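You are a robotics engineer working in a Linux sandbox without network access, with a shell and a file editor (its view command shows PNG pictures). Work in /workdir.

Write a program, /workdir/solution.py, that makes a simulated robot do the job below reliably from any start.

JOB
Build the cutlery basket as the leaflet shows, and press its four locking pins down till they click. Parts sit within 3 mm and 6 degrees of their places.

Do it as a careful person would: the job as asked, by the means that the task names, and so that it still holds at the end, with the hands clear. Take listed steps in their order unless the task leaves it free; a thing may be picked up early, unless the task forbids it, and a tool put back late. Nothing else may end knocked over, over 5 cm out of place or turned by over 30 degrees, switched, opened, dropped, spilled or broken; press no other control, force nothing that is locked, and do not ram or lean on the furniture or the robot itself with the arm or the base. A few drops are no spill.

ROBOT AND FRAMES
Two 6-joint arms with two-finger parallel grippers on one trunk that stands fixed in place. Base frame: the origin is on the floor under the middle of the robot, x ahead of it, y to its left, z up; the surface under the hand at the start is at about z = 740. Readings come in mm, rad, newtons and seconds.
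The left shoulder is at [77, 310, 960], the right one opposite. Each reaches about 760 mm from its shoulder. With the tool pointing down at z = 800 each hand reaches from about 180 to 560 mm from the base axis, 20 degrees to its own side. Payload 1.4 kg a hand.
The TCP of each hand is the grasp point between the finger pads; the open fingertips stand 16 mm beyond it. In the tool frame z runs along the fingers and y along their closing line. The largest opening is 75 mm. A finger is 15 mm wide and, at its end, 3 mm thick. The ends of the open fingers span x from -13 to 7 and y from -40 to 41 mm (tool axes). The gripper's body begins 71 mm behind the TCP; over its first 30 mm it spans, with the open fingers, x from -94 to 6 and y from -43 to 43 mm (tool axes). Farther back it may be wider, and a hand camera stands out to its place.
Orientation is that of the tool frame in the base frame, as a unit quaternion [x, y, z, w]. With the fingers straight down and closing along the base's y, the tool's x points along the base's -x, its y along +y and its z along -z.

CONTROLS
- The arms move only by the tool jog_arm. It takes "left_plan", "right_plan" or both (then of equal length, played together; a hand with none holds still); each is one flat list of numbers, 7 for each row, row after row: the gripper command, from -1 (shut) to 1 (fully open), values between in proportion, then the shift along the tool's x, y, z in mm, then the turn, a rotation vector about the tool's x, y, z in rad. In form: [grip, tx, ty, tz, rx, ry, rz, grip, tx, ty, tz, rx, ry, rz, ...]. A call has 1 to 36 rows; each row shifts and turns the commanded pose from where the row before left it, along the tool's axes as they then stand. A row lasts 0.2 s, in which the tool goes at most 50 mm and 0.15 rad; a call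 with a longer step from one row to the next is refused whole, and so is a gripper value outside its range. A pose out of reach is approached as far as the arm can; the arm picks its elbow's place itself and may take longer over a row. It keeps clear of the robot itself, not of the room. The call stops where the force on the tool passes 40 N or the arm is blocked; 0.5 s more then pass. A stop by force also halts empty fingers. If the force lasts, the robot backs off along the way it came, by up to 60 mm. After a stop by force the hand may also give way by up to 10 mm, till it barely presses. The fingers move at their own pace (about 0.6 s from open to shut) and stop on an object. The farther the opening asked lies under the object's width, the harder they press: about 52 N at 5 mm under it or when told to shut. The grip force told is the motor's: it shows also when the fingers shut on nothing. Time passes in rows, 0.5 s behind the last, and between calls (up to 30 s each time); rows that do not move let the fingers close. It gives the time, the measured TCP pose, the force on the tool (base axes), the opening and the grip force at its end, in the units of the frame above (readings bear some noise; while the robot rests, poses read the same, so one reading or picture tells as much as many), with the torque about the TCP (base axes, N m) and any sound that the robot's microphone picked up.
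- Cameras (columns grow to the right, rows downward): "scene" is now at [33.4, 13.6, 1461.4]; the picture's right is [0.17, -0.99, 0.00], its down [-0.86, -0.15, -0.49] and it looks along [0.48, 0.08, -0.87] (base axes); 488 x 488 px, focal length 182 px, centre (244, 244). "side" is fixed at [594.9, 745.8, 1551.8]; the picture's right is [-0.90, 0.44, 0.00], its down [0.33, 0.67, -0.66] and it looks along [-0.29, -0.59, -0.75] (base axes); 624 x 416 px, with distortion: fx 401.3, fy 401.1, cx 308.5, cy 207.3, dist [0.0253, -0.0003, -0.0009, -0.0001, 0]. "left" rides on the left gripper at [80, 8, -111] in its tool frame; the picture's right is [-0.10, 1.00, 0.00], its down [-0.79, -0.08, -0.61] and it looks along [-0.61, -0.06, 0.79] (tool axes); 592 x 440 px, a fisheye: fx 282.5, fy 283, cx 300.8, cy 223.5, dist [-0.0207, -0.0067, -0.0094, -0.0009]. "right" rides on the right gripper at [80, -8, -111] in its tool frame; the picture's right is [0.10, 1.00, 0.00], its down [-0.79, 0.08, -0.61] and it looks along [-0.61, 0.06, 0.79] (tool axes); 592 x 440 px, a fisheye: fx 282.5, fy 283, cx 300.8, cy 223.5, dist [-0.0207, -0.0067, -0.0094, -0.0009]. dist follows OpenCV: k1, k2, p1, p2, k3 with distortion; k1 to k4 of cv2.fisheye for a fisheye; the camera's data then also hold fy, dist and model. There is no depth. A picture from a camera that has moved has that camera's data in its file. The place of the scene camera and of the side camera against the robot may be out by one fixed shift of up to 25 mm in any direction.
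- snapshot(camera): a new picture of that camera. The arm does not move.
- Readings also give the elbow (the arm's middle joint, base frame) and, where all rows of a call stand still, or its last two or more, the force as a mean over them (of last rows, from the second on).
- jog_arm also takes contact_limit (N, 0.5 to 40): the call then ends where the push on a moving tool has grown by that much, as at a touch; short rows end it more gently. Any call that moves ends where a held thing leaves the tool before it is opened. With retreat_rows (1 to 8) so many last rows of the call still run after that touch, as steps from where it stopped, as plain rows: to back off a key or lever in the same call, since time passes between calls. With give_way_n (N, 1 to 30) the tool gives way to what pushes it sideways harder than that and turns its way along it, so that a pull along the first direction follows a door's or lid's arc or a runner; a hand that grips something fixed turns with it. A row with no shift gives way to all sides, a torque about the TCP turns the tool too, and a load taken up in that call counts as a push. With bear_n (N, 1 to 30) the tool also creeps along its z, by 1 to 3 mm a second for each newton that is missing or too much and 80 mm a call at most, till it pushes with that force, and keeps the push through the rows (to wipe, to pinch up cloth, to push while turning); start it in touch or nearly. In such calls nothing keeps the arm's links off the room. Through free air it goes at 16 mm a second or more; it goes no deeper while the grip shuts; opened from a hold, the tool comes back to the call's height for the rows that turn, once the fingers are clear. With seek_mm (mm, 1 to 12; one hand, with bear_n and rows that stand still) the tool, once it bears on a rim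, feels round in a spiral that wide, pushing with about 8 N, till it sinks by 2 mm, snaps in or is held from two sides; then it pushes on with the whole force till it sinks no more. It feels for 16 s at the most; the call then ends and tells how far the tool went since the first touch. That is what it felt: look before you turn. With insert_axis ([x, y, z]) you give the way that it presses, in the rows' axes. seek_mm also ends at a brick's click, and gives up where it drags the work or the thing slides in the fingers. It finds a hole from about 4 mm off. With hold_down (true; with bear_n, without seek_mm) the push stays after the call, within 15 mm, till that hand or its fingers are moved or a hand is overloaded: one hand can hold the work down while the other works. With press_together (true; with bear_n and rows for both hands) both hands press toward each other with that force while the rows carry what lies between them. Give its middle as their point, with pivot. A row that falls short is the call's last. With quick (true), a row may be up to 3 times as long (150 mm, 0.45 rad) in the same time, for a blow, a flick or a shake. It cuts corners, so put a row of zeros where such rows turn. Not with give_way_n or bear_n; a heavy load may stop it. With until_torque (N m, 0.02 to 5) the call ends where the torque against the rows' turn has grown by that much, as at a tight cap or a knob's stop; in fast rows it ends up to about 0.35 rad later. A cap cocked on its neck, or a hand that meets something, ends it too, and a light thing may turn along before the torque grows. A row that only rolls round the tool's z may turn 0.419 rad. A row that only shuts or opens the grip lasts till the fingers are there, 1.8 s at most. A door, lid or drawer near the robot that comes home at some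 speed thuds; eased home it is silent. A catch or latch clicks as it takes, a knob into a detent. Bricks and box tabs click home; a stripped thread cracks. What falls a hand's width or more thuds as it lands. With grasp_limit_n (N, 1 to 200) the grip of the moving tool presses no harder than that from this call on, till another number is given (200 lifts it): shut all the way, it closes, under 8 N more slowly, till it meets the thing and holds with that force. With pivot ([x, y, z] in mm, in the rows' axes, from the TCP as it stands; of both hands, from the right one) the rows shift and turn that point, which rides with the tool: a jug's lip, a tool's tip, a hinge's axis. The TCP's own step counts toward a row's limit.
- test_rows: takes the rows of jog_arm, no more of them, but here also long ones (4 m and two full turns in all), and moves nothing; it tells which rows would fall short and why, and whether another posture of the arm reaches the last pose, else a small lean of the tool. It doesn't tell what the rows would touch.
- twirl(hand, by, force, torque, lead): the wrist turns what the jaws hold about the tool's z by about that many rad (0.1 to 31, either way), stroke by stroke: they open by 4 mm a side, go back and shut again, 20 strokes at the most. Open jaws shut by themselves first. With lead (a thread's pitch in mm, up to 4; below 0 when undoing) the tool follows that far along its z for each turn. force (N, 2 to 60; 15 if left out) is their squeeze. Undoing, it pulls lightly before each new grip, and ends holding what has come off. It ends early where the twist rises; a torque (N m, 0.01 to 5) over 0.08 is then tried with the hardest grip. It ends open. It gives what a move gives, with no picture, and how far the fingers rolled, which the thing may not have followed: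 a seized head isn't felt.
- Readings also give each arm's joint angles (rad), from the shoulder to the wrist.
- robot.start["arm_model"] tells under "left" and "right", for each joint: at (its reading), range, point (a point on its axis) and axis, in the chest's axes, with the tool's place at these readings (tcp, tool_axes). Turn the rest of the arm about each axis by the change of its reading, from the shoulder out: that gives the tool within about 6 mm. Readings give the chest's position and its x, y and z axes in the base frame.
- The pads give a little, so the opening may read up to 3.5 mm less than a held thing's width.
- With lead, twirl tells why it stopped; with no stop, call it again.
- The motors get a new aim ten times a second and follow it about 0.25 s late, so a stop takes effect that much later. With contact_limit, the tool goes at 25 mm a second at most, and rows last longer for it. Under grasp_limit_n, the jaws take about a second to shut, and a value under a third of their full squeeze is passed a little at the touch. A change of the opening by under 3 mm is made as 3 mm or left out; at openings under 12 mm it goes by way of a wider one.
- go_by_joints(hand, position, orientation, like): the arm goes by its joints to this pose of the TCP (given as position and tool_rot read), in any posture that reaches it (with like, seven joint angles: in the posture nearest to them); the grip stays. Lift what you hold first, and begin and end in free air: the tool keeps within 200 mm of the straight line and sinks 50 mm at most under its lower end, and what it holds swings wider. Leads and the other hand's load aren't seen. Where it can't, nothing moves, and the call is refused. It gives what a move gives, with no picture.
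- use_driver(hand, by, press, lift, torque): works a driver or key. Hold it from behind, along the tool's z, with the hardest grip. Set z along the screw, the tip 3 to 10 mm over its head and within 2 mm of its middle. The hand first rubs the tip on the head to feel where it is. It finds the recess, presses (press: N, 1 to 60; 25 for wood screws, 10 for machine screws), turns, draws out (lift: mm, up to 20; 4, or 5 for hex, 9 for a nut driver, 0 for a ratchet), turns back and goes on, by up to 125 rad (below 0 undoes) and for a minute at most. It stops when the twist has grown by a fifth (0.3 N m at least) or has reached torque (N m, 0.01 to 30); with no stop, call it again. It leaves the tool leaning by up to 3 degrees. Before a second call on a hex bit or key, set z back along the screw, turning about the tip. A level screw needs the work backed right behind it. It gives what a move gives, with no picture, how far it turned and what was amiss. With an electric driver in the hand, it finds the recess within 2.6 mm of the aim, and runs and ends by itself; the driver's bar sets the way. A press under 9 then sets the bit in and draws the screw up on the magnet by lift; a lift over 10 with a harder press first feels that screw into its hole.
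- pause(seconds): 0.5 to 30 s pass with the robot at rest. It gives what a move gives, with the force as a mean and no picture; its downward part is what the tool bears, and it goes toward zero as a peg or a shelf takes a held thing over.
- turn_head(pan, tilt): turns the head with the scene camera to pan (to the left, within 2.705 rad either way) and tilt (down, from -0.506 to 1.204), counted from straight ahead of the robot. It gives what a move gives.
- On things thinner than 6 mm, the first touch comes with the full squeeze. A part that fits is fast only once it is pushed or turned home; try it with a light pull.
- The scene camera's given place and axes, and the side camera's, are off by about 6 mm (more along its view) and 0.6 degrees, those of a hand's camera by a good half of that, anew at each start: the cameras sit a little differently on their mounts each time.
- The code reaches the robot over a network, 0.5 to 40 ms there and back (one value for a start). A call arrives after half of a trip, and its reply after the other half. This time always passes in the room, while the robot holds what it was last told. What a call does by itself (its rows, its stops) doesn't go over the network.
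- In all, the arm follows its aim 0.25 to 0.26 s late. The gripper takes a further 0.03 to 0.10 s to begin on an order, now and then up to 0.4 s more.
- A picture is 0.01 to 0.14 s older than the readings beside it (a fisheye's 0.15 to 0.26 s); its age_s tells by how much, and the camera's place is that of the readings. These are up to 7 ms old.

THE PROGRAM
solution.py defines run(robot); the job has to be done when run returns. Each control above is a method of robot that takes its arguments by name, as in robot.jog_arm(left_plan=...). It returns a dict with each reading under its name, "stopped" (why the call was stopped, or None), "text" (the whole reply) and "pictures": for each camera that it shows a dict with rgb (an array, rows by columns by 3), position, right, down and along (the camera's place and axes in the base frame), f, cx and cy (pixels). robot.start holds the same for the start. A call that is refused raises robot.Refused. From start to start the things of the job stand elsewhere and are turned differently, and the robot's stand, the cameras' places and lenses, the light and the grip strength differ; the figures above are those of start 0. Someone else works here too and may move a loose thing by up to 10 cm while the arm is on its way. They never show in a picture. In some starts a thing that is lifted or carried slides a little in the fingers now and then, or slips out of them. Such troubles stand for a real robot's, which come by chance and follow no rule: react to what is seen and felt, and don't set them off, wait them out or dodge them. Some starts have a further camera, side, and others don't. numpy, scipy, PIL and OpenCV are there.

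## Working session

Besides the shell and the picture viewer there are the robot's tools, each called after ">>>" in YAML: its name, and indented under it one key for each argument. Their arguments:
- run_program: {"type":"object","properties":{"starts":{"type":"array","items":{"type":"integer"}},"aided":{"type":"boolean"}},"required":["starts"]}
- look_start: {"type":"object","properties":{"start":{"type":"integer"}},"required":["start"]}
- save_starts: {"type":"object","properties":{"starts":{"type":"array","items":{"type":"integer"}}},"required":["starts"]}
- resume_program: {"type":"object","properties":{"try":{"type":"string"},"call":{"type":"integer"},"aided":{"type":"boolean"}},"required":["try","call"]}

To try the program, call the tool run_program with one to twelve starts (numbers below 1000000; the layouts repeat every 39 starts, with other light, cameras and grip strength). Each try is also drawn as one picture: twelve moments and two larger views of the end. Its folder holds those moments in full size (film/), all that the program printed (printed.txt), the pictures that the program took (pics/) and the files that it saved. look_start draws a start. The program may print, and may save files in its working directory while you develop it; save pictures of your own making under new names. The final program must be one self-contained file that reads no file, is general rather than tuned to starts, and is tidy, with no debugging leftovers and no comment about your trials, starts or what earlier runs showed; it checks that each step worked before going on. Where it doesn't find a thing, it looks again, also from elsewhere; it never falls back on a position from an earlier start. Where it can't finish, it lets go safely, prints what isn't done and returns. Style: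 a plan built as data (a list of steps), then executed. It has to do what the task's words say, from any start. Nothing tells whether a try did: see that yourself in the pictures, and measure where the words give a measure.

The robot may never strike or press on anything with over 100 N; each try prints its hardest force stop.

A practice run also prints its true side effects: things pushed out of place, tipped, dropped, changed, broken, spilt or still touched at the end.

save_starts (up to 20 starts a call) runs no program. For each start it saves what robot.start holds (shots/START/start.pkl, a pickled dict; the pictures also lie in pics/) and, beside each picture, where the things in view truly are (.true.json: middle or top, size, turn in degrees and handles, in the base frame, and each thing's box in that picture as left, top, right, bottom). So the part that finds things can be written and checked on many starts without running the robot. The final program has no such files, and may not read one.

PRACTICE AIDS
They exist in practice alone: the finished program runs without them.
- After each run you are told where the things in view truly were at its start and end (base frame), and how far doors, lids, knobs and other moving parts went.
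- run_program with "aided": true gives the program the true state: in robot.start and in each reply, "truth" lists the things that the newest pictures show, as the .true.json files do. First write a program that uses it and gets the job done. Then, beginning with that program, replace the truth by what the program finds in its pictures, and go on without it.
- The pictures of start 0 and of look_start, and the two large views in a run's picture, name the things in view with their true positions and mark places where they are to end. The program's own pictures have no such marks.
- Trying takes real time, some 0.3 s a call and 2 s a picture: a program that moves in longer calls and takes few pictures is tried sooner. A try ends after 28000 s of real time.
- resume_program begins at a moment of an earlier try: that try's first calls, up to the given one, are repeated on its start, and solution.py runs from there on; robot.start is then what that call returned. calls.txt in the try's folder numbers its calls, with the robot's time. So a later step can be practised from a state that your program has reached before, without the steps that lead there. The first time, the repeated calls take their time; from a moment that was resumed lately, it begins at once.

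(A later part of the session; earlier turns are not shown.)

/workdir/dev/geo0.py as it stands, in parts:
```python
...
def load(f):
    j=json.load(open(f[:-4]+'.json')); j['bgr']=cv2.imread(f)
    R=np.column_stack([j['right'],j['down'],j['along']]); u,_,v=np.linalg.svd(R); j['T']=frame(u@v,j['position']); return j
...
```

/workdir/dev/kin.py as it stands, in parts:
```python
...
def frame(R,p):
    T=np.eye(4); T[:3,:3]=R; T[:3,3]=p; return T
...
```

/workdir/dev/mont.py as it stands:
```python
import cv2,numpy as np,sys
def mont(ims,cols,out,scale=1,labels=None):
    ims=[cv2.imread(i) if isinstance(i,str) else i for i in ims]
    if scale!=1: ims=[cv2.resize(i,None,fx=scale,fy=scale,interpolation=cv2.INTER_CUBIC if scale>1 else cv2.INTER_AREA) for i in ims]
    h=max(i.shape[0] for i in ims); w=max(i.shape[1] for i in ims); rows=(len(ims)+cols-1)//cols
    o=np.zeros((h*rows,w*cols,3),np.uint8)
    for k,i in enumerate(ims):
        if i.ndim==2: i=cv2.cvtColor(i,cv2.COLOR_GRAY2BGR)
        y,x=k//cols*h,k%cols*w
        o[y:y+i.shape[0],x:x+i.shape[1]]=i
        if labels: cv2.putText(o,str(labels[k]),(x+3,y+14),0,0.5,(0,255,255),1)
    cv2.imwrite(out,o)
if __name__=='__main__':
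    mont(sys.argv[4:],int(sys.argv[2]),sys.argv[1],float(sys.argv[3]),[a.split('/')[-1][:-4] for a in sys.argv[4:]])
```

>>> run_program:
  starts: [1,2,4,5,6,9,10,12,18,24,28,34]
  aided: true

```text
start 1: the program ran to its end; ended at 85 s after 56 calls; force stops 0; side effects: none; picture: runs/006_start1/film.png
truly, at the start (base frame, mm): cutlery basket middle [491.0, -43.0, 775.0], turned 170.0 degrees; long divider middle [453.0, 208.0, 782.0], turned -3.0 degrees; long divider middle [450.0, 163.0, 782.0], turned -3.0 degrees; short divider middle [461.0, 343.0, 782.0], turned -3.0 degrees; short divider middle [458.0, 298.0, 782.0], turned -3.0 degrees; short divider middle [455.0, 253.0, 782.0], turned -3.0 degrees; top rail middle [435.0, -340.0, 751.0], turned 0.0 degrees; corner post middle [360.0, -313.0, 784.0], turned -90.0 degrees; corner post middle [410.0, -313.0, 784.0], turned -90.0 degrees; corner post middle [460.0, -313.0, 784.0], turned -90.0 degrees; corner post middle [517.0, -261.0, 765.0], turned 45.0 degrees; locking pin middle [360.0, -369.0, 797.0], turned -90.0 degrees; locking pin middle [410.0, -369.0, 797.0], turned -90.0 degrees; locking pin middle [460.0, -369.0, 797.0], turned -90.0 degrees; locking pin middle [511.0, -367.0, 797.0], turned -90.0 degrees; divider tray middle [455.0, 253.0, 752.0], turned -93.0 degrees
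truly, at the end (base frame, mm): cutlery basket middle [491.0, -43.0, 775.0], turned 170.0 degrees; long divider middle [453.0, 208.0, 782.0], turned -3.0 degrees; long divider middle [450.0, 163.0, 782.0], turned -3.0 degrees; short divider middle [461.0, 343.0, 782.0], turned -3.0 degrees; short divider middle [458.0, 298.0, 782.0], turned -3.0 degrees; short divider middle [455.0, 253.0, 782.0], turned -3.0 degrees; top rail middle [435.0, -340.0, 751.0], turned 0.0 degrees; corner post middle [360.0, -313.0, 784.0], turned -90.0 degrees; corner post middle [410.0, -313.0, 784.0], turned -90.0 degrees; corner post middle [460.0, -313.0, 784.0], turned -90.0 degrees; corner post middle [517.0, -261.0, 765.0], turned 45.0 degrees; locking pin middle [360.0, -369.0, 797.0], turned -90.0 degrees; locking pin middle [410.0, -369.0, 797.0], turned -90.0 degrees; locking pin middle [460.0, -369.0, 797.0], turned -90.0 degrees; locking pin middle [511.0, -367.0, 797.0], turned -90.0 degrees; rail tray middle [435.0, -340.0, 762.0], turned -90.0 degrees

start 2: the program ran to its end; ended at 92 s after 56 calls; force stops 0; side effects: none; picture: runs/006_start2/film.png
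truly, at the start (base frame, mm): cutlery basket middle [359.0, 27.0, 775.0], turned -168.0 degrees; long divider middle [335.0, 313.0, 782.0], turned -1.0 degrees; long divider middle [334.0, 268.0, 782.0], turned -1.0 degrees; short divider middle [337.0, 447.0, 782.0], turned -1.0 degrees; short divider middle [337.0, 402.0, 782.0], turned -1.0 degrees; short divider middle [336.0, 357.0, 782.0], turned -1.0 degrees; top rail middle [333.0, -286.0, 751.0], turned -5.0 degrees; corner post middle [261.0, -253.0, 784.0], turned -95.0 degrees; corner post middle [466.0, -147.0, 775.0], turned 107.0 degrees; corner post middle [360.0, -261.0, 784.0], turned -95.0 degrees; corner post middle [461.0, -252.0, 771.0], turned -39.0 degrees; locking pin middle [257.0, -308.0, 797.0], turned -95.0 degrees; locking pin middle [306.0, -312.0, 797.0], turned -95.0 degrees; locking pin middle [356.0, -316.0, 797.0], turned -95.0 degrees; locking pin middle [407.0, -319.0, 797.0], turned -95.0 degrees; rail tray middle [333.0, -286.0, 762.0], turned -95.0 degrees
truly, at the end (base frame, mm): cutlery basket middle [359.0, 27.0, 775.0], turned -168.0 degrees; long divider middle [335.0, 313.0, 782.0], turned -1.0 degrees; long divider middle [334.0, 268.0, 782.0], turned -1.0 degrees; short divider middle [337.0, 447.0, 782.0], turned -1.0 degrees; short divider middle [337.0, 402.0, 782.0], turned -1.0 degrees; short divider middle [336.0, 357.0, 782.0], turned -1.0 degrees; top rail middle [333.0, -286.0, 751.0], turned -5.0 degrees; corner post middle [261.0, -253.0, 784.0], turned -95.0 degrees; corner post middle [466.0, -147.0, 775.0], turned 107.0 degrees; corner post middle [360.0, -261.0, 784.0], turned -95.0 degrees; corner post middle [461.0, -252.0, 771.0], turned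 -39.0 degrees; locking pin middle [257.0, -308.0, 797.0], turned -95.0 degrees; locking pin middle [306.0, -312.0, 797.0], turned -95.0 degrees; locking pin middle [356.0, -316.0, 797.0], turned -95.0 degrees; locking pin middle [407.0, -319.0, 797.0], turned -95.0 degrees; divider tray middle [336.0, 357.0, 752.0], turned -91.0 degrees

start 4: the program ran to its end; ended at 87 s after 56 calls; force stops 0; side effects: none; picture: runs/006_start4/film.png
truly, at the start (base frame, mm): cutlery basket middle [386.0, 82.0, 775.0], turned -175.0 degrees; long divider middle [436.0, 324.0, 782.0], turned -2.0 degrees; long divider middle [434.0, 279.0, 782.0], turned -2.0 degrees; short divider middle [440.0, 459.0, 782.0], turned -2.0 degrees; short divider middle [439.0, 414.0, 782.0], turned -2.0 degrees; short divider middle [437.0, 369.0, 782.0], turned -2.0 degrees; top rail middle [441.0, -246.0, 751.0], turned 5.0 degrees; corner post middle [364.0, -226.0, 784.0], turned -85.0 degrees; corner post middle [366.0, -88.0, 751.0], turned -39.0 degrees; corner post middle [586.0, -58.0, 751.0], turned 172.0 degrees; corner post middle [555.0, -64.0, 751.0], turned 0.0 degrees; locking pin middle [369.0, -281.0, 797.0], turned -85.0 degrees; locking pin middle [419.0, -277.0, 797.0], turned -85.0 degrees; locking pin middle [468.0, -273.0, 797.0], turned -85.0 degrees; locking pin middle [519.0, -267.0, 797.0], turned -85.0 degrees; divider tray middle [437.0, 369.0, 752.0], turned -92.0 degrees
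truly, at the end (base frame, mm): cutlery basket middle [386.0, 82.0, 775.0], turned -175.0 degrees; long divider middle [436.0, 324.0, 782.0], turned -2.0 degrees; long divider middle [434.0, 279.0, 782.0], turned -2.0 degrees; short divider middle [440.0, 459.0, 782.0], turned -2.0 degrees; short divider middle [439.0, 414.0, 782.0], turned -2.0 degrees; short divider middle [437.0, 369.0, 782.0], turned -2.0 degrees; top rail middle [441.0, -246.0, 751.0], turned 5.0 degrees; corner post middle [364.0, -226.0, 784.0], turned -85.0 degrees; corner post middle [366.0, -88.0, 751.0], turned -39.0 degrees; corner post middle [586.0, -58.0, 751.0], turned 172.0 degrees; corner post middle [555.0, -64.0, 751.0], turned 0.0 degrees; locking pin middle [369.0, -281.0, 797.0], turned -85.0 degrees; locking pin middle [419.0, -277.0, 797.0], turned -85.0 degrees; locking pin middle [468.0, -273.0, 797.0], turned -85.0 degrees; locking pin middle [519.0, -267.0, 797.0], turned -85.0 degrees; divider tray middle [437.0, 369.0, 752.0], turned -92.0 degrees

start 5: the program ran to its end; ended at 86 s after 56 calls; force stops 0; side effects: none; picture: runs/006_start5/film.png
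truly, at the start (base frame, mm): cutlery basket middle [358.0, 14.0, 775.0], turned -171.0 degrees; long divider middle [351.0, 277.0, 782.0], turned 8.0 degrees; long divider middle [358.0, 233.0, 782.0], turned 8.0 degrees; short divider middle [332.0, 411.0, 782.0], turned 8.0 degrees; short divider middle [339.0, 367.0, 782.0], turned 8.0 degrees; short divider middle [345.0, 322.0, 782.0], turned 8.0 degrees; top rail middle [335.0, -290.0, 751.0], turned 0.0 degrees; corner post middle [260.0, -263.0, 784.0], turned -90.0 degrees; corner post middle [361.0, -124.0, 751.0], turned -47.0 degrees; corner post middle [307.0, -367.0, 764.0], turned 45.0 degrees; corner post middle [491.0, -145.0, 775.0], turned 111.0 degrees; locking pin middle [261.0, -319.0, 797.0], turned -90.0 degrees; locking pin middle [310.0, -319.0, 797.0], turned -90.0 degrees; locking pin middle [360.0, -319.0, 797.0], turned -90.0 degrees; locking pin middle [411.0, -317.0, 797.0], turned -90.0 degrees; divider tray middle [345.0, 322.0, 752.0], turned -82.0 degrees
truly, at the end (base frame, mm): cutlery basket middle [358.0, 14.0, 775.0], turned -171.0 degrees; long divider middle [351.0, 277.0, 782.0], turned 8.0 degrees; long divider middle [358.0, 233.0, 782.0], turned 8.0 degrees; short divider middle [332.0, 411.0, 782.0], turned 8.0 degrees; short divider middle [339.0, 367.0, 782.0], turned 8.0 degrees; short divider middle [345.0, 322.0, 782.0], turned 8.0 degrees; top rail middle [335.0, -290.0, 751.0], turned 0.0 degrees; corner post middle [260.0, -263.0, 784.0], turned -90.0 degrees; corner post middle [361.0, -124.0, 751.0], turned -47.0 degrees; corner post middle [307.0, -367.0, 764.0], turned 45.0 degrees; corner post middle [491.0, -145.0, 775.0], turned 111.0 degrees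; locking pin middle [261.0, -319.0, 797.0], turned -90.0 degrees; locking pin middle [310.0, -319.0, 797.0], turned -90.0 degrees; locking pin middle [360.0, -319.0, 797.0], turned -90.0 degrees; locking pin middle [411.0, -317.0, 797.0], turned -90.0 degrees; divider tray middle [345.0, 322.0, 752.0], turned -82.0 degrees

start 6: the program ran to its end; ended at 83 s after 56 calls; force stops 0; side effects: none; picture: runs/006_start6/film.png
truly, at the start (base frame, mm): cutlery basket middle [466.0, -46.0, 775.0], turned 4.0 degrees; long divider middle [443.0, 230.0, 782.0], turned -4.0 degrees; long divider middle [440.0, 185.0, 782.0], turned -4.0 degrees; short divider middle [453.0, 364.0, 782.0], turned -4.0 degrees; short divider middle [450.0, 319.0, 782.0], turned -4.0 degrees; short divider middle [446.0, 275.0, 782.0], turned -4.0 degrees; top rail middle [440.0, -358.0, 751.0], turned -1.0 degrees; corner post middle [365.0, -329.0, 784.0], turned -91.0 degrees; corner post middle [550.0, -196.0, 775.0], turned 74.0 degrees; corner post middle [643.0, -243.0, 766.0], turned 104.0 degrees; corner post middle [273.0, -248.0, 786.0], turned -111.0 degrees; locking pin middle [365.0, -385.0, 797.0], turned -91.0 degrees; locking pin middle [415.0, -386.0, 797.0], turned -91.0 degrees; locking pin middle [464.0, -387.0, 797.0], turned -91.0 degrees; locking pin middle [516.0, -386.0, 797.0], turned -91.0 degrees; rail tray middle [440.0, -358.0, 762.0], turned -91.0 degrees
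truly, at the end (base frame, mm): cutlery basket middle [466.0, -46.0, 775.0], turned 4.0 degrees; long divider middle [443.0, 230.0, 782.0], turned -4.0 degrees; long divider middle [440.0, 185.0, 782.0], turned -4.0 degrees; short divider middle [453.0, 364.0, 782.0], turned -4.0 degrees; short divider middle [450.0, 319.0, 782.0], turned -4.0 degrees; short divider middle [446.0, 275.0, 782.0], turned -4.0 degrees; top rail middle [440.0, -358.0, 751.0], turned -1.0 degrees; corner post middle [365.0, -329.0, 784.0], turned -91.0 degrees; corner post middle [550.0, -196.0, 775.0], turned 74.0 degrees; corner post middle [643.0, -243.0, 766.0], turned 104.0 degrees; corner post middle [273.0, -248.0, 786.0], turned -111.0 degrees; locking pin middle [365.0, -385.0, 797.0], turned -91.0 degrees; locking pin middle [415.0, -386.0, 797.0], turned -91.0 degrees; locking pin middle [464.0, -387.0, 797.0], turned -91.0 degrees; locking pin middle [516.0, -386.0, 797.0], turned -91.0 degrees; rail tray middle [440.0, -358.0, 762.0], turned -91.0 degrees

start 9: the program ran to its end; ended at 74 s after 56 calls; force stops 0; side effects: none; picture: runs/006_start9/film.png
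truly, at the start (base frame, mm): cutlery basket middle [601.0, -28.0, 775.0], turned -96.0 degrees; long divider middle [520.0, 241.0, 782.0], turned -3.0 degrees; long divider middle [518.0, 196.0, 782.0], turned -3.0 degrees; short divider middle [527.0, 376.0, 782.0], turned -3.0 degrees; short divider middle [525.0, 331.0, 782.0], turned -3.0 degrees; short divider middle [523.0, 286.0, 782.0], turned -3.0 degrees; top rail middle [535.0, -340.0, 751.0], turned 0.0 degrees; corner post middle [409.0, -365.0, 772.0], turned 141.0 degrees; corner post middle [456.0, -261.0, 765.0], turned 171.0 degrees; corner post middle [418.0, -244.0, 769.0], turned 173.0 degrees; corner post middle [736.0, -224.0, 766.0], turned 34.0 degrees; locking pin middle [460.0, -369.0, 797.0], turned -90.0 degrees; locking pin middle [510.0, -369.0, 797.0], turned -90.0 degrees; locking pin middle [560.0, -369.0, 797.0], turned -90.0 degrees; locking pin middle [611.0, -367.0, 797.0], turned -90.0 degrees; divider tray middle [523.0, 286.0, 752.0], turned -93.0 degrees
truly, at the end (base frame, mm): cutlery basket middle [601.0, -28.0, 775.0], turned -96.0 degrees; long divider middle [520.0, 241.0, 782.0], turned -3.0 degrees; long divider middle [518.0, 196.0, 782.0], turned -3.0 degrees; short divider middle [527.0, 376.0, 782.0], turned -3.0 degrees; short divider middle [525.0, 331.0, 782.0], turned -3.0 degrees; short divider middle [523.0, 286.0, 782.0], turned -3.0 degrees; top rail middle [535.0, -340.0, 751.0], turned 0.0 degrees; corner post middle [409.0, -365.0, 772.0], turned 141.0 degrees; corner post middle [456.0, -261.0, 765.0], turned 171.0 degrees; corner post middle [418.0, -244.0, 769.0], turned 173.0 degrees; corner post middle [736.0, -224.0, 766.0], turned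 34.0 degrees; locking pin middle [460.0, -369.0, 797.0], turned -90.0 degrees; locking pin middle [510.0, -369.0, 797.0], turned -90.0 degrees; locking pin middle [560.0, -369.0, 797.0], turned -90.0 degrees; locking pin middle [611.0, -367.0, 797.0], turned -90.0 degrees; rail tray middle [535.0, -340.0, 762.0], turned -90.0 degrees

start 10: the program ran to its end; ended at 87 s after 56 calls; force stops 0; side effects: none; picture: runs/006_start10/film.png
truly, at the start (base frame, mm): cutlery basket middle [472.0, -76.0, 775.0], turned -90.0 degrees; long divider middle [503.0, 208.0, 782.0], turned 7.0 degrees; long divider middle [509.0, 163.0, 782.0], turned 7.0 degrees; short divider middle [486.0, 342.0, 782.0], turned 7.0 degrees; short divider middle [491.0, 297.0, 782.0], turned 7.0 degrees; short divider middle [497.0, 252.0, 782.0], turned 7.0 degrees; top rail middle [472.0, -399.0, 751.0], turned 2.0 degrees; corner post middle [396.0, -375.0, 784.0], turned -88.0 degrees; corner post middle [505.0, -248.0, 775.0], turned -110.0 degrees; corner post middle [656.0, -403.0, 775.0], turned -155.0 degrees; corner post middle [368.0, -328.0, 764.0], turned 49.0 degrees; locking pin middle [399.0, -430.0, 797.0], turned -88.0 degrees; locking pin middle [449.0, -429.0, 797.0], turned -88.0 degrees; locking pin middle [498.0, -427.0, 797.0], turned -88.0 degrees; locking pin middle [550.0, -424.0, 797.0], turned -88.0 degrees; divider tray middle [497.0, 252.0, 752.0], turned -83.0 degrees
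truly, at the end (base frame, mm): cutlery basket middle [472.0, -76.0, 775.0], turned -90.0 degrees; long divider middle [503.0, 208.0, 782.0], turned 7.0 degrees; long divider middle [509.0, 163.0, 782.0], turned 7.0 degrees; short divider middle [486.0, 342.0, 782.0], turned 7.0 degrees; short divider middle [491.0, 297.0, 782.0], turned 7.0 degrees; short divider middle [497.0, 252.0, 782.0], turned 7.0 degrees; top rail middle [472.0, -399.0, 751.0], turned 2.0 degrees; corner post middle [396.0, -375.0, 784.0], turned -88.0 degrees; corner post middle [505.0, -248.0, 775.0], turned -110.0 degrees; corner post middle [656.0, -403.0, 775.0], turned -155.0 degrees; corner post middle [368.0, -328.0, 764.0], turned 49.0 degrees; locking pin middle [399.0, -430.0, 797.0], turned -88.0 degrees; locking pin middle [449.0, -429.0, 797.0], turned -88.0 degrees; locking pin middle [498.0, -427.0, 797.0], turned -88.0 degrees; locking pin middle [550.0, -424.0, 797.0], turned -88.0 degrees; rail tray middle [472.0, -399.0, 762.0], turned -88.0 degrees

start 12: the program ran to its end; ended at 86 s after 56 calls; force stops 0; side effects: none; picture: runs/006_start12/film.png
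truly, at the start (base frame, mm): cutlery basket middle [407.0, 78.0, 775.0], turned -87.0 degrees; long divider middle [377.0, 353.0, 782.0], turned -1.0 degrees; long divider middle [376.0, 308.0, 782.0], turned -1.0 degrees; short divider middle [380.0, 488.0, 782.0], turned -1.0 degrees; short divider middle [379.0, 443.0, 782.0], turned -1.0 degrees; short divider middle [378.0, 398.0, 782.0], turned -1.0 degrees; top rail middle [381.0, -238.0, 751.0], turned -1.0 degrees; corner post middle [306.0, -209.0, 784.0], turned -91.0 degrees; corner post middle [356.0, -210.0, 784.0], turned -91.0 degrees; corner post middle [582.0, -308.0, 751.0], turned -126.0 degrees; corner post middle [586.0, -110.0, 763.0], turned -77.0 degrees; locking pin middle [306.0, -265.0, 797.0], turned -91.0 degrees; locking pin middle [355.0, -266.0, 797.0], turned -91.0 degrees; locking pin middle [405.0, -267.0, 797.0], turned -91.0 degrees; locking pin middle [457.0, -266.0, 797.0], turned -91.0 degrees; rail tray middle [381.0, -238.0, 762.0], turned -91.0 degrees
truly, at the end (base frame, mm): cutlery basket middle [407.0, 78.0, 775.0], turned -87.0 degrees; long divider middle [377.0, 353.0, 782.0], turned -1.0 degrees; long divider middle [376.0, 308.0, 782.0], turned -1.0 degrees; short divider middle [380.0, 488.0, 782.0], turned -1.0 degrees; short divider middle [379.0, 443.0, 782.0], turned -1.0 degrees; short divider middle [378.0, 398.0, 782.0], turned -1.0 degrees; top rail middle [381.0, -238.0, 751.0], turned -1.0 degrees; corner post middle [306.0, -209.0, 784.0], turned -91.0 degrees; corner post middle [356.0, -210.0, 784.0], turned -91.0 degrees; corner post middle [582.0, -308.0, 751.0], turned -126.0 degrees; corner post middle [586.0, -110.0, 763.0], turned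 -77.0 degrees; locking pin middle [306.0, -265.0, 797.0], turned -91.0 degrees; locking pin middle [355.0, -266.0, 797.0], turned -91.0 degrees; locking pin middle [405.0, -267.0, 797.0], turned -91.0 degrees; locking pin middle [457.0, -266.0, 797.0], turned -91.0 degrees; divider tray middle [378.0, 398.0, 752.0], turned -91.0 degrees

start 18: the program ran to its end; ended at 81 s after 56 calls; force stops 0; side effects: none; picture: runs/006_start18/film.png
truly, at the start (base frame, mm): cutlery basket middle [565.0, -124.0, 775.0], turned 87.0 degrees; long divider middle [494.0, 165.0, 782.0], turned 3.0 degrees; long divider middle [496.0, 120.0, 782.0], turned 3.0 degrees; short divider middle [487.0, 300.0, 782.0], turned 3.0 degrees; short divider middle [489.0, 255.0, 782.0], turned 3.0 degrees; short divider middle [492.0, 210.0, 782.0], turned 3.0 degrees; top rail middle [491.0, -468.0, 751.0], turned 9.0 degrees; corner post middle [413.0, -453.0, 784.0], turned -81.0 degrees; corner post middle [687.0, -395.0, 759.0], turned -149.0 degrees; corner post middle [676.0, -319.0, 751.0], turned -66.0 degrees; corner post middle [561.0, -430.0, 784.0], turned -81.0 degrees; locking pin middle [422.0, -508.0, 797.0], turned -81.0 degrees; locking pin middle [471.0, -500.0, 797.0], turned -81.0 degrees; locking pin middle [520.0, -492.0, 797.0], turned -81.0 degrees; locking pin middle [571.0, -483.0, 797.0], turned -81.0 degrees; divider tray middle [492.0, 210.0, 752.0], turned -87.0 degrees
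truly, at the end (base frame, mm): cutlery basket middle [565.0, -124.0, 775.0], turned 87.0 degrees; long divider middle [494.0, 165.0, 782.0], turned 3.0 degrees; long divider middle [496.0, 120.0, 782.0], turned 3.0 degrees; short divider middle [487.0, 300.0, 782.0], turned 3.0 degrees; short divider middle [489.0, 255.0, 782.0], turned 3.0 degrees; short divider middle [492.0, 210.0, 782.0], turned 3.0 degrees; top rail middle [491.0, -468.0, 751.0], turned 9.0 degrees; corner post middle [413.0, -453.0, 784.0], turned -81.0 degrees; corner post middle [687.0, -395.0, 759.0], turned -149.0 degrees; corner post middle [676.0, -319.0, 751.0], turned -66.0 degrees; corner post middle [561.0, -430.0, 784.0], turned -81.0 degrees; locking pin middle [422.0, -508.0, 797.0], turned -81.0 degrees; locking pin middle [471.0, -500.0, 797.0], turned -81.0 degrees; locking pin middle [520.0, -492.0, 797.0], turned -81.0 degrees; locking pin middle [571.0, -483.0, 797.0], turned -81.0 degrees; rail tray middle [491.0, -468.0, 762.0], turned -81.0 degrees

start 24: the program ran to its end; ended at 87 s after 56 calls; force stops 0; side effects: none; picture: runs/006_start24/film.png
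truly, at the start (base frame, mm): cutlery basket middle [464.0, -16.0, 775.0], turned 95.0 degrees; long divider middle [442.0, 287.0, 782.0], turned -1.0 degrees; long divider middle [441.0, 242.0, 782.0], turned -1.0 degrees; short divider middle [445.0, 421.0, 782.0], turned -1.0 degrees; short divider middle [444.0, 376.0, 782.0], turned -1.0 degrees; short divider middle [443.0, 331.0, 782.0], turned -1.0 degrees; top rail middle [435.0, -340.0, 751.0], turned 0.0 degrees; corner post middle [266.0, -304.0, 786.0], turned 66.0 degrees; corner post middle [396.0, -185.0, 781.0], turned 74.0 degrees; corner post middle [460.0, -313.0, 784.0], turned -90.0 degrees; corner post middle [641.0, -325.0, 751.0], turned 86.0 degrees; locking pin middle [360.0, -369.0, 797.0], turned -90.0 degrees; locking pin middle [410.0, -369.0, 797.0], turned -90.0 degrees; locking pin middle [460.0, -369.0, 797.0], turned -90.0 degrees; locking pin middle [511.0, -367.0, 797.0], turned -90.0 degrees; divider tray middle [443.0, 331.0, 752.0], turned -91.0 degrees
truly, at the end (base frame, mm): cutlery basket middle [464.0, -16.0, 775.0], turned 95.0 degrees; long divider middle [442.0, 287.0, 782.0], turned -1.0 degrees; long divider middle [441.0, 242.0, 782.0], turned -1.0 degrees; short divider middle [445.0, 421.0, 782.0], turned -1.0 degrees; short divider middle [444.0, 376.0, 782.0], turned -1.0 degrees; short divider middle [443.0, 331.0, 782.0], turned -1.0 degrees; top rail middle [435.0, -340.0, 751.0], turned 0.0 degrees; corner post middle [266.0, -304.0, 786.0], turned 66.0 degrees; corner post middle [396.0, -185.0, 781.0], turned 74.0 degrees; corner post middle [460.0, -313.0, 784.0], turned -90.0 degrees; corner post middle [641.0, -325.0, 751.0], turned 86.0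 degrees; locking pin middle [360.0, -369.0, 797.0], turned -90.0 degrees; locking pin middle [410.0, -369.0, 797.0], turned -90.0 degrees; locking pin middle [460.0, -369.0, 797.0], turned -90.0 degrees; locking pin middle [511.0, -367.0, 797.0], turned -90.0 degrees; rail tray middle [435.0, -340.0, 762.0], turned -90.0 degrees

start 28: the program ran to its end; ended at 77 s after 56 calls; force stops 0; side effects: none; picture: runs/006_start28/film.png
truly, at the start (base frame, mm): cutlery basket middle [509.0, -43.0, 775.0], turned -84.0 degrees; long divider middle [480.0, 276.0, 782.0], turned -12.0 degrees; long divider middle [471.0, 232.0, 782.0], turned -12.0 degrees; short divider middle [507.0, 408.0, 782.0], turned -12.0 degrees; short divider middle [498.0, 364.0, 782.0], turned -12.0 degrees; short divider middle [489.0, 320.0, 782.0], turned -12.0 degrees; top rail middle [492.0, -360.0, 751.0], turned -4.0 degrees; corner post middle [420.0, -328.0, 784.0], turned -94.0 degrees; corner post middle [328.0, -174.0, 751.0], turned -175.0 degrees; corner post middle [657.0, -427.0, 786.0], turned 52.0 degrees; corner post middle [569.0, -339.0, 784.0], turned -94.0 degrees; locking pin middle [416.0, -384.0, 797.0], turned -94.0 degrees; locking pin middle [466.0, -387.0, 797.0], turned -94.0 degrees; locking pin middle [515.0, -391.0, 797.0], turned -94.0 degrees; locking pin middle [567.0, -393.0, 797.0], turned -94.0 degrees; rail tray middle [492.0, -360.0, 762.0], turned -94.0 degrees
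truly, at the end (base frame, mm): cutlery basket middle [509.0, -43.0, 775.0], turned -84.0 degrees; long divider middle [480.0, 276.0, 782.0], turned -12.0 degrees; long divider middle [471.0, 232.0, 782.0], turned -12.0 degrees; short divider middle [507.0, 408.0, 782.0], turned -12.0 degrees; short divider middle [498.0, 364.0, 782.0], turned -12.0 degrees; short divider middle [489.0, 320.0, 782.0], turned -12.0 degrees; top rail middle [492.0, -360.0, 751.0], turned -4.0 degrees; corner post middle [420.0, -328.0, 784.0], turned -94.0 degrees; corner post middle [328.0, -174.0, 751.0], turned -175.0 degrees; corner post middle [657.0, -427.0, 786.0], turned 52.0 degrees; corner post middle [569.0, -339.0, 784.0], turned -94.0 degrees; locking pin middle [416.0, -384.0, 797.0], turned -94.0 degrees; locking pin middle [466.0, -387.0, 797.0], turned -94.0 degrees; locking pin middle [515.0, -391.0, 797.0], turned -94.0 degrees; locking pin middle [567.0, -393.0, 797.0], turned -94.0 degrees; rail tray middle [492.0, -360.0, 762.0], turned -94.0 degrees

start 34: the program ran to its end; ended at 82 s after 56 calls; force stops 0; side effects: none; picture: runs/006_start34/film.png
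truly, at the start (base frame, mm): cutlery basket middle [491.0, -58.0, 775.0], turned -93.0 degrees; long divider middle [478.0, 211.0, 782.0], turned -5.0 degrees; long divider middle [474.0, 166.0, 782.0], turned -5.0 degrees; short divider middle [490.0, 346.0, 782.0], turned -5.0 degrees; short divider middle [486.0, 301.0, 782.0], turned -5.0 degrees; short divider middle [482.0, 256.0, 782.0], turned -5.0 degrees; top rail middle [493.0, -379.0, 751.0], turned 1.0 degrees; corner post middle [418.0, -354.0, 784.0], turned -89.0 degrees; corner post middle [364.0, -263.0, 755.0], turned 92.0 degrees; corner post middle [518.0, -351.0, 784.0], turned -89.0 degrees; corner post middle [696.0, -301.0, 759.0], turned -80.0 degrees; locking pin middle [420.0, -409.0, 797.0], turned -89.0 degrees; locking pin middle [469.0, -408.0, 797.0], turned -89.0 degrees; locking pin middle [519.0, -407.0, 797.0], turned -89.0 degrees; locking pin middle [570.0, -404.0, 797.0], turned -89.0 degrees; divider tray middle [482.0, 256.0, 752.0], turned -95.0 degrees
truly, at the end (base frame, mm): cutlery basket middle [491.0, -58.0, 775.0], turned -93.0 degrees; long divider middle [478.0, 211.0, 782.0], turned -5.0 degrees; long divider middle [474.0, 166.0, 782.0], turned -5.0 degrees; short divider middle [490.0, 346.0, 782.0], turned -5.0 degrees; short divider middle [486.0, 301.0, 782.0], turned -5.0 degrees; short divider middle [482.0, 256.0, 782.0], turned -5.0 degrees; top rail middle [493.0, -379.0, 751.0], turned 1.0 degrees; corner post middle [418.0, -354.0, 784.0], turned -89.0 degrees; corner post middle [364.0, -263.0, 755.0], turned 92.0 degrees; corner post middle [518.0, -351.0, 784.0], turned -89.0 degrees; corner post middle [696.0, -301.0, 759.0], turned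 -80.0 degrees; locking pin middle [420.0, -409.0, 797.0], turned -89.0 degrees; locking pin middle [469.0, -408.0, 797.0], turned -89.0 degrees; locking pin middle [519.0, -407.0, 797.0], turned -89.0 degrees; locking pin middle [570.0, -404.0, 797.0], turned -89.0 degrees; rail tray middle [493.0, -379.0, 762.0], turned -89.0 degrees
```

```bash
cd /workdir/runs; ls; du -sh .
```

```text
003_start0
005_start0
006_start1
006_start10
006_start12
006_start18
006_start2
006_start24
006_start28
006_start34
006_start4
006_start5
006_start6
006_start9
355M	.
```

```bash
cd /workdir; cat > dev/fing0.py <<'E'
from geo0 import *
import pickle,collections
acc=collections.defaultdict(list)
for d in sorted(glob.glob('/workdir/runs/006_*')):
    L,tr=pickle.load(open(d+'/log.pkl','rb'))
    for tag,h,o,last in L[1:]:
        p=o['pictures'][h]; op=last[h+'_opening']
        acc[h,round(op/5)*5].append((d,p['rgb'],op))
        T=frame(np.column_stack([p['right'],p['down'],p['along']]),p['position']); Tt=frame(Rot.from_quat(last[h+'_tool_rot']).as_matrix(),last[h+'_position'])
        acc[h,'m'].append(np.linalg.inv(Tt)@T)
for h in ('right','left'):
    a=np.array(acc[h,'m']); np.set_printoptions(precision=4); print(h,a.mean(0),a.std(0)); del acc[h,'m']
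print({k:(len(v),np.round([x[2] for x in v][:5],1)) for k,v in acc.items()})
ims=[]
for k in sorted(acc):
    if k[0]=='right' or k[1]==75:
        m=np.mean([x[1] for x in acc[k]],0)[150:,90:510,::-1]; m=(255*(m/255)**.6).astype('u1'); m=cv2.resize(m,None,fx=2.2,fy=2.2,interpolation=cv2.INTER_CUBIC)
        for x in range(100,510,20): cv2.line(m,(int((x-89.5)*2.2),0),(int((x-89.5)*2.2),8 if x%100 else 20),(0,0,255),1)
        for y in range(160,440,20): cv2.line(m,(0,int((y-149.5)*2.2)),(8 if y%100 else 20,int((y-149.5)*2.2)),(0,0,255),1)
        ims.append(m)
mont(ims,2,'/workdir/pics/a.png')
E
cd dev; python3 fing0.py
```

```text
right [[   0.0978   -0.787    -0.6092   80.3237]
 [   0.9952    0.0773    0.0599   -7.9119]
 [   0.       -0.6121    0.7908 -111.1701]
 [   0.        0.        0.        1.    ]] [[0.001  0.0006 0.0008 0.3045]
 [0.0001 0.0011 0.0011 0.3121]
 [0.0012 0.0008 0.0006 0.1996]
 [0.     0.     0.     0.    ]]
left [[  -0.0972   -0.787    -0.6093   80.151 ]
 [   0.9953   -0.0767   -0.0597    7.976 ]
 [   0.0002   -0.6122    0.7907 -110.8271]
 [   0.        0.        0.        1.    ]] [[0.0011 0.0007 0.0009 0.6553]
 [0.0001 0.0011 0.0011 0.477 ]
 [0.0012 0.0009 0.0007 0.65  ]
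 [0.     0.     0.     0.    ]]
{('right', 75): (48, array([75.1, 75.1, 75.1, 75.1, 75. ])), ('right', 0): (60, array([0., 0., 0., 0., 0.])), ('right', 20): (15, array([22. , 22.4, 22.1, 22. , 22.4])), ('right', 25): (9, array([22.9, 23. , 22.8, 23.1, 22.6])), ('left', 75): (24, array([75.1, 75.1, 75. , 75. , 75. ])), ('left', 0): (36, array([0., 0., 0., 0., 0.])), ('left', 25): (7, array([22.7, 22.6, 22.8, 22.7, 22.8])), ('left', 20): (5, array([22.4, 22.4, 22. , 22.1, 22.1]))}
```

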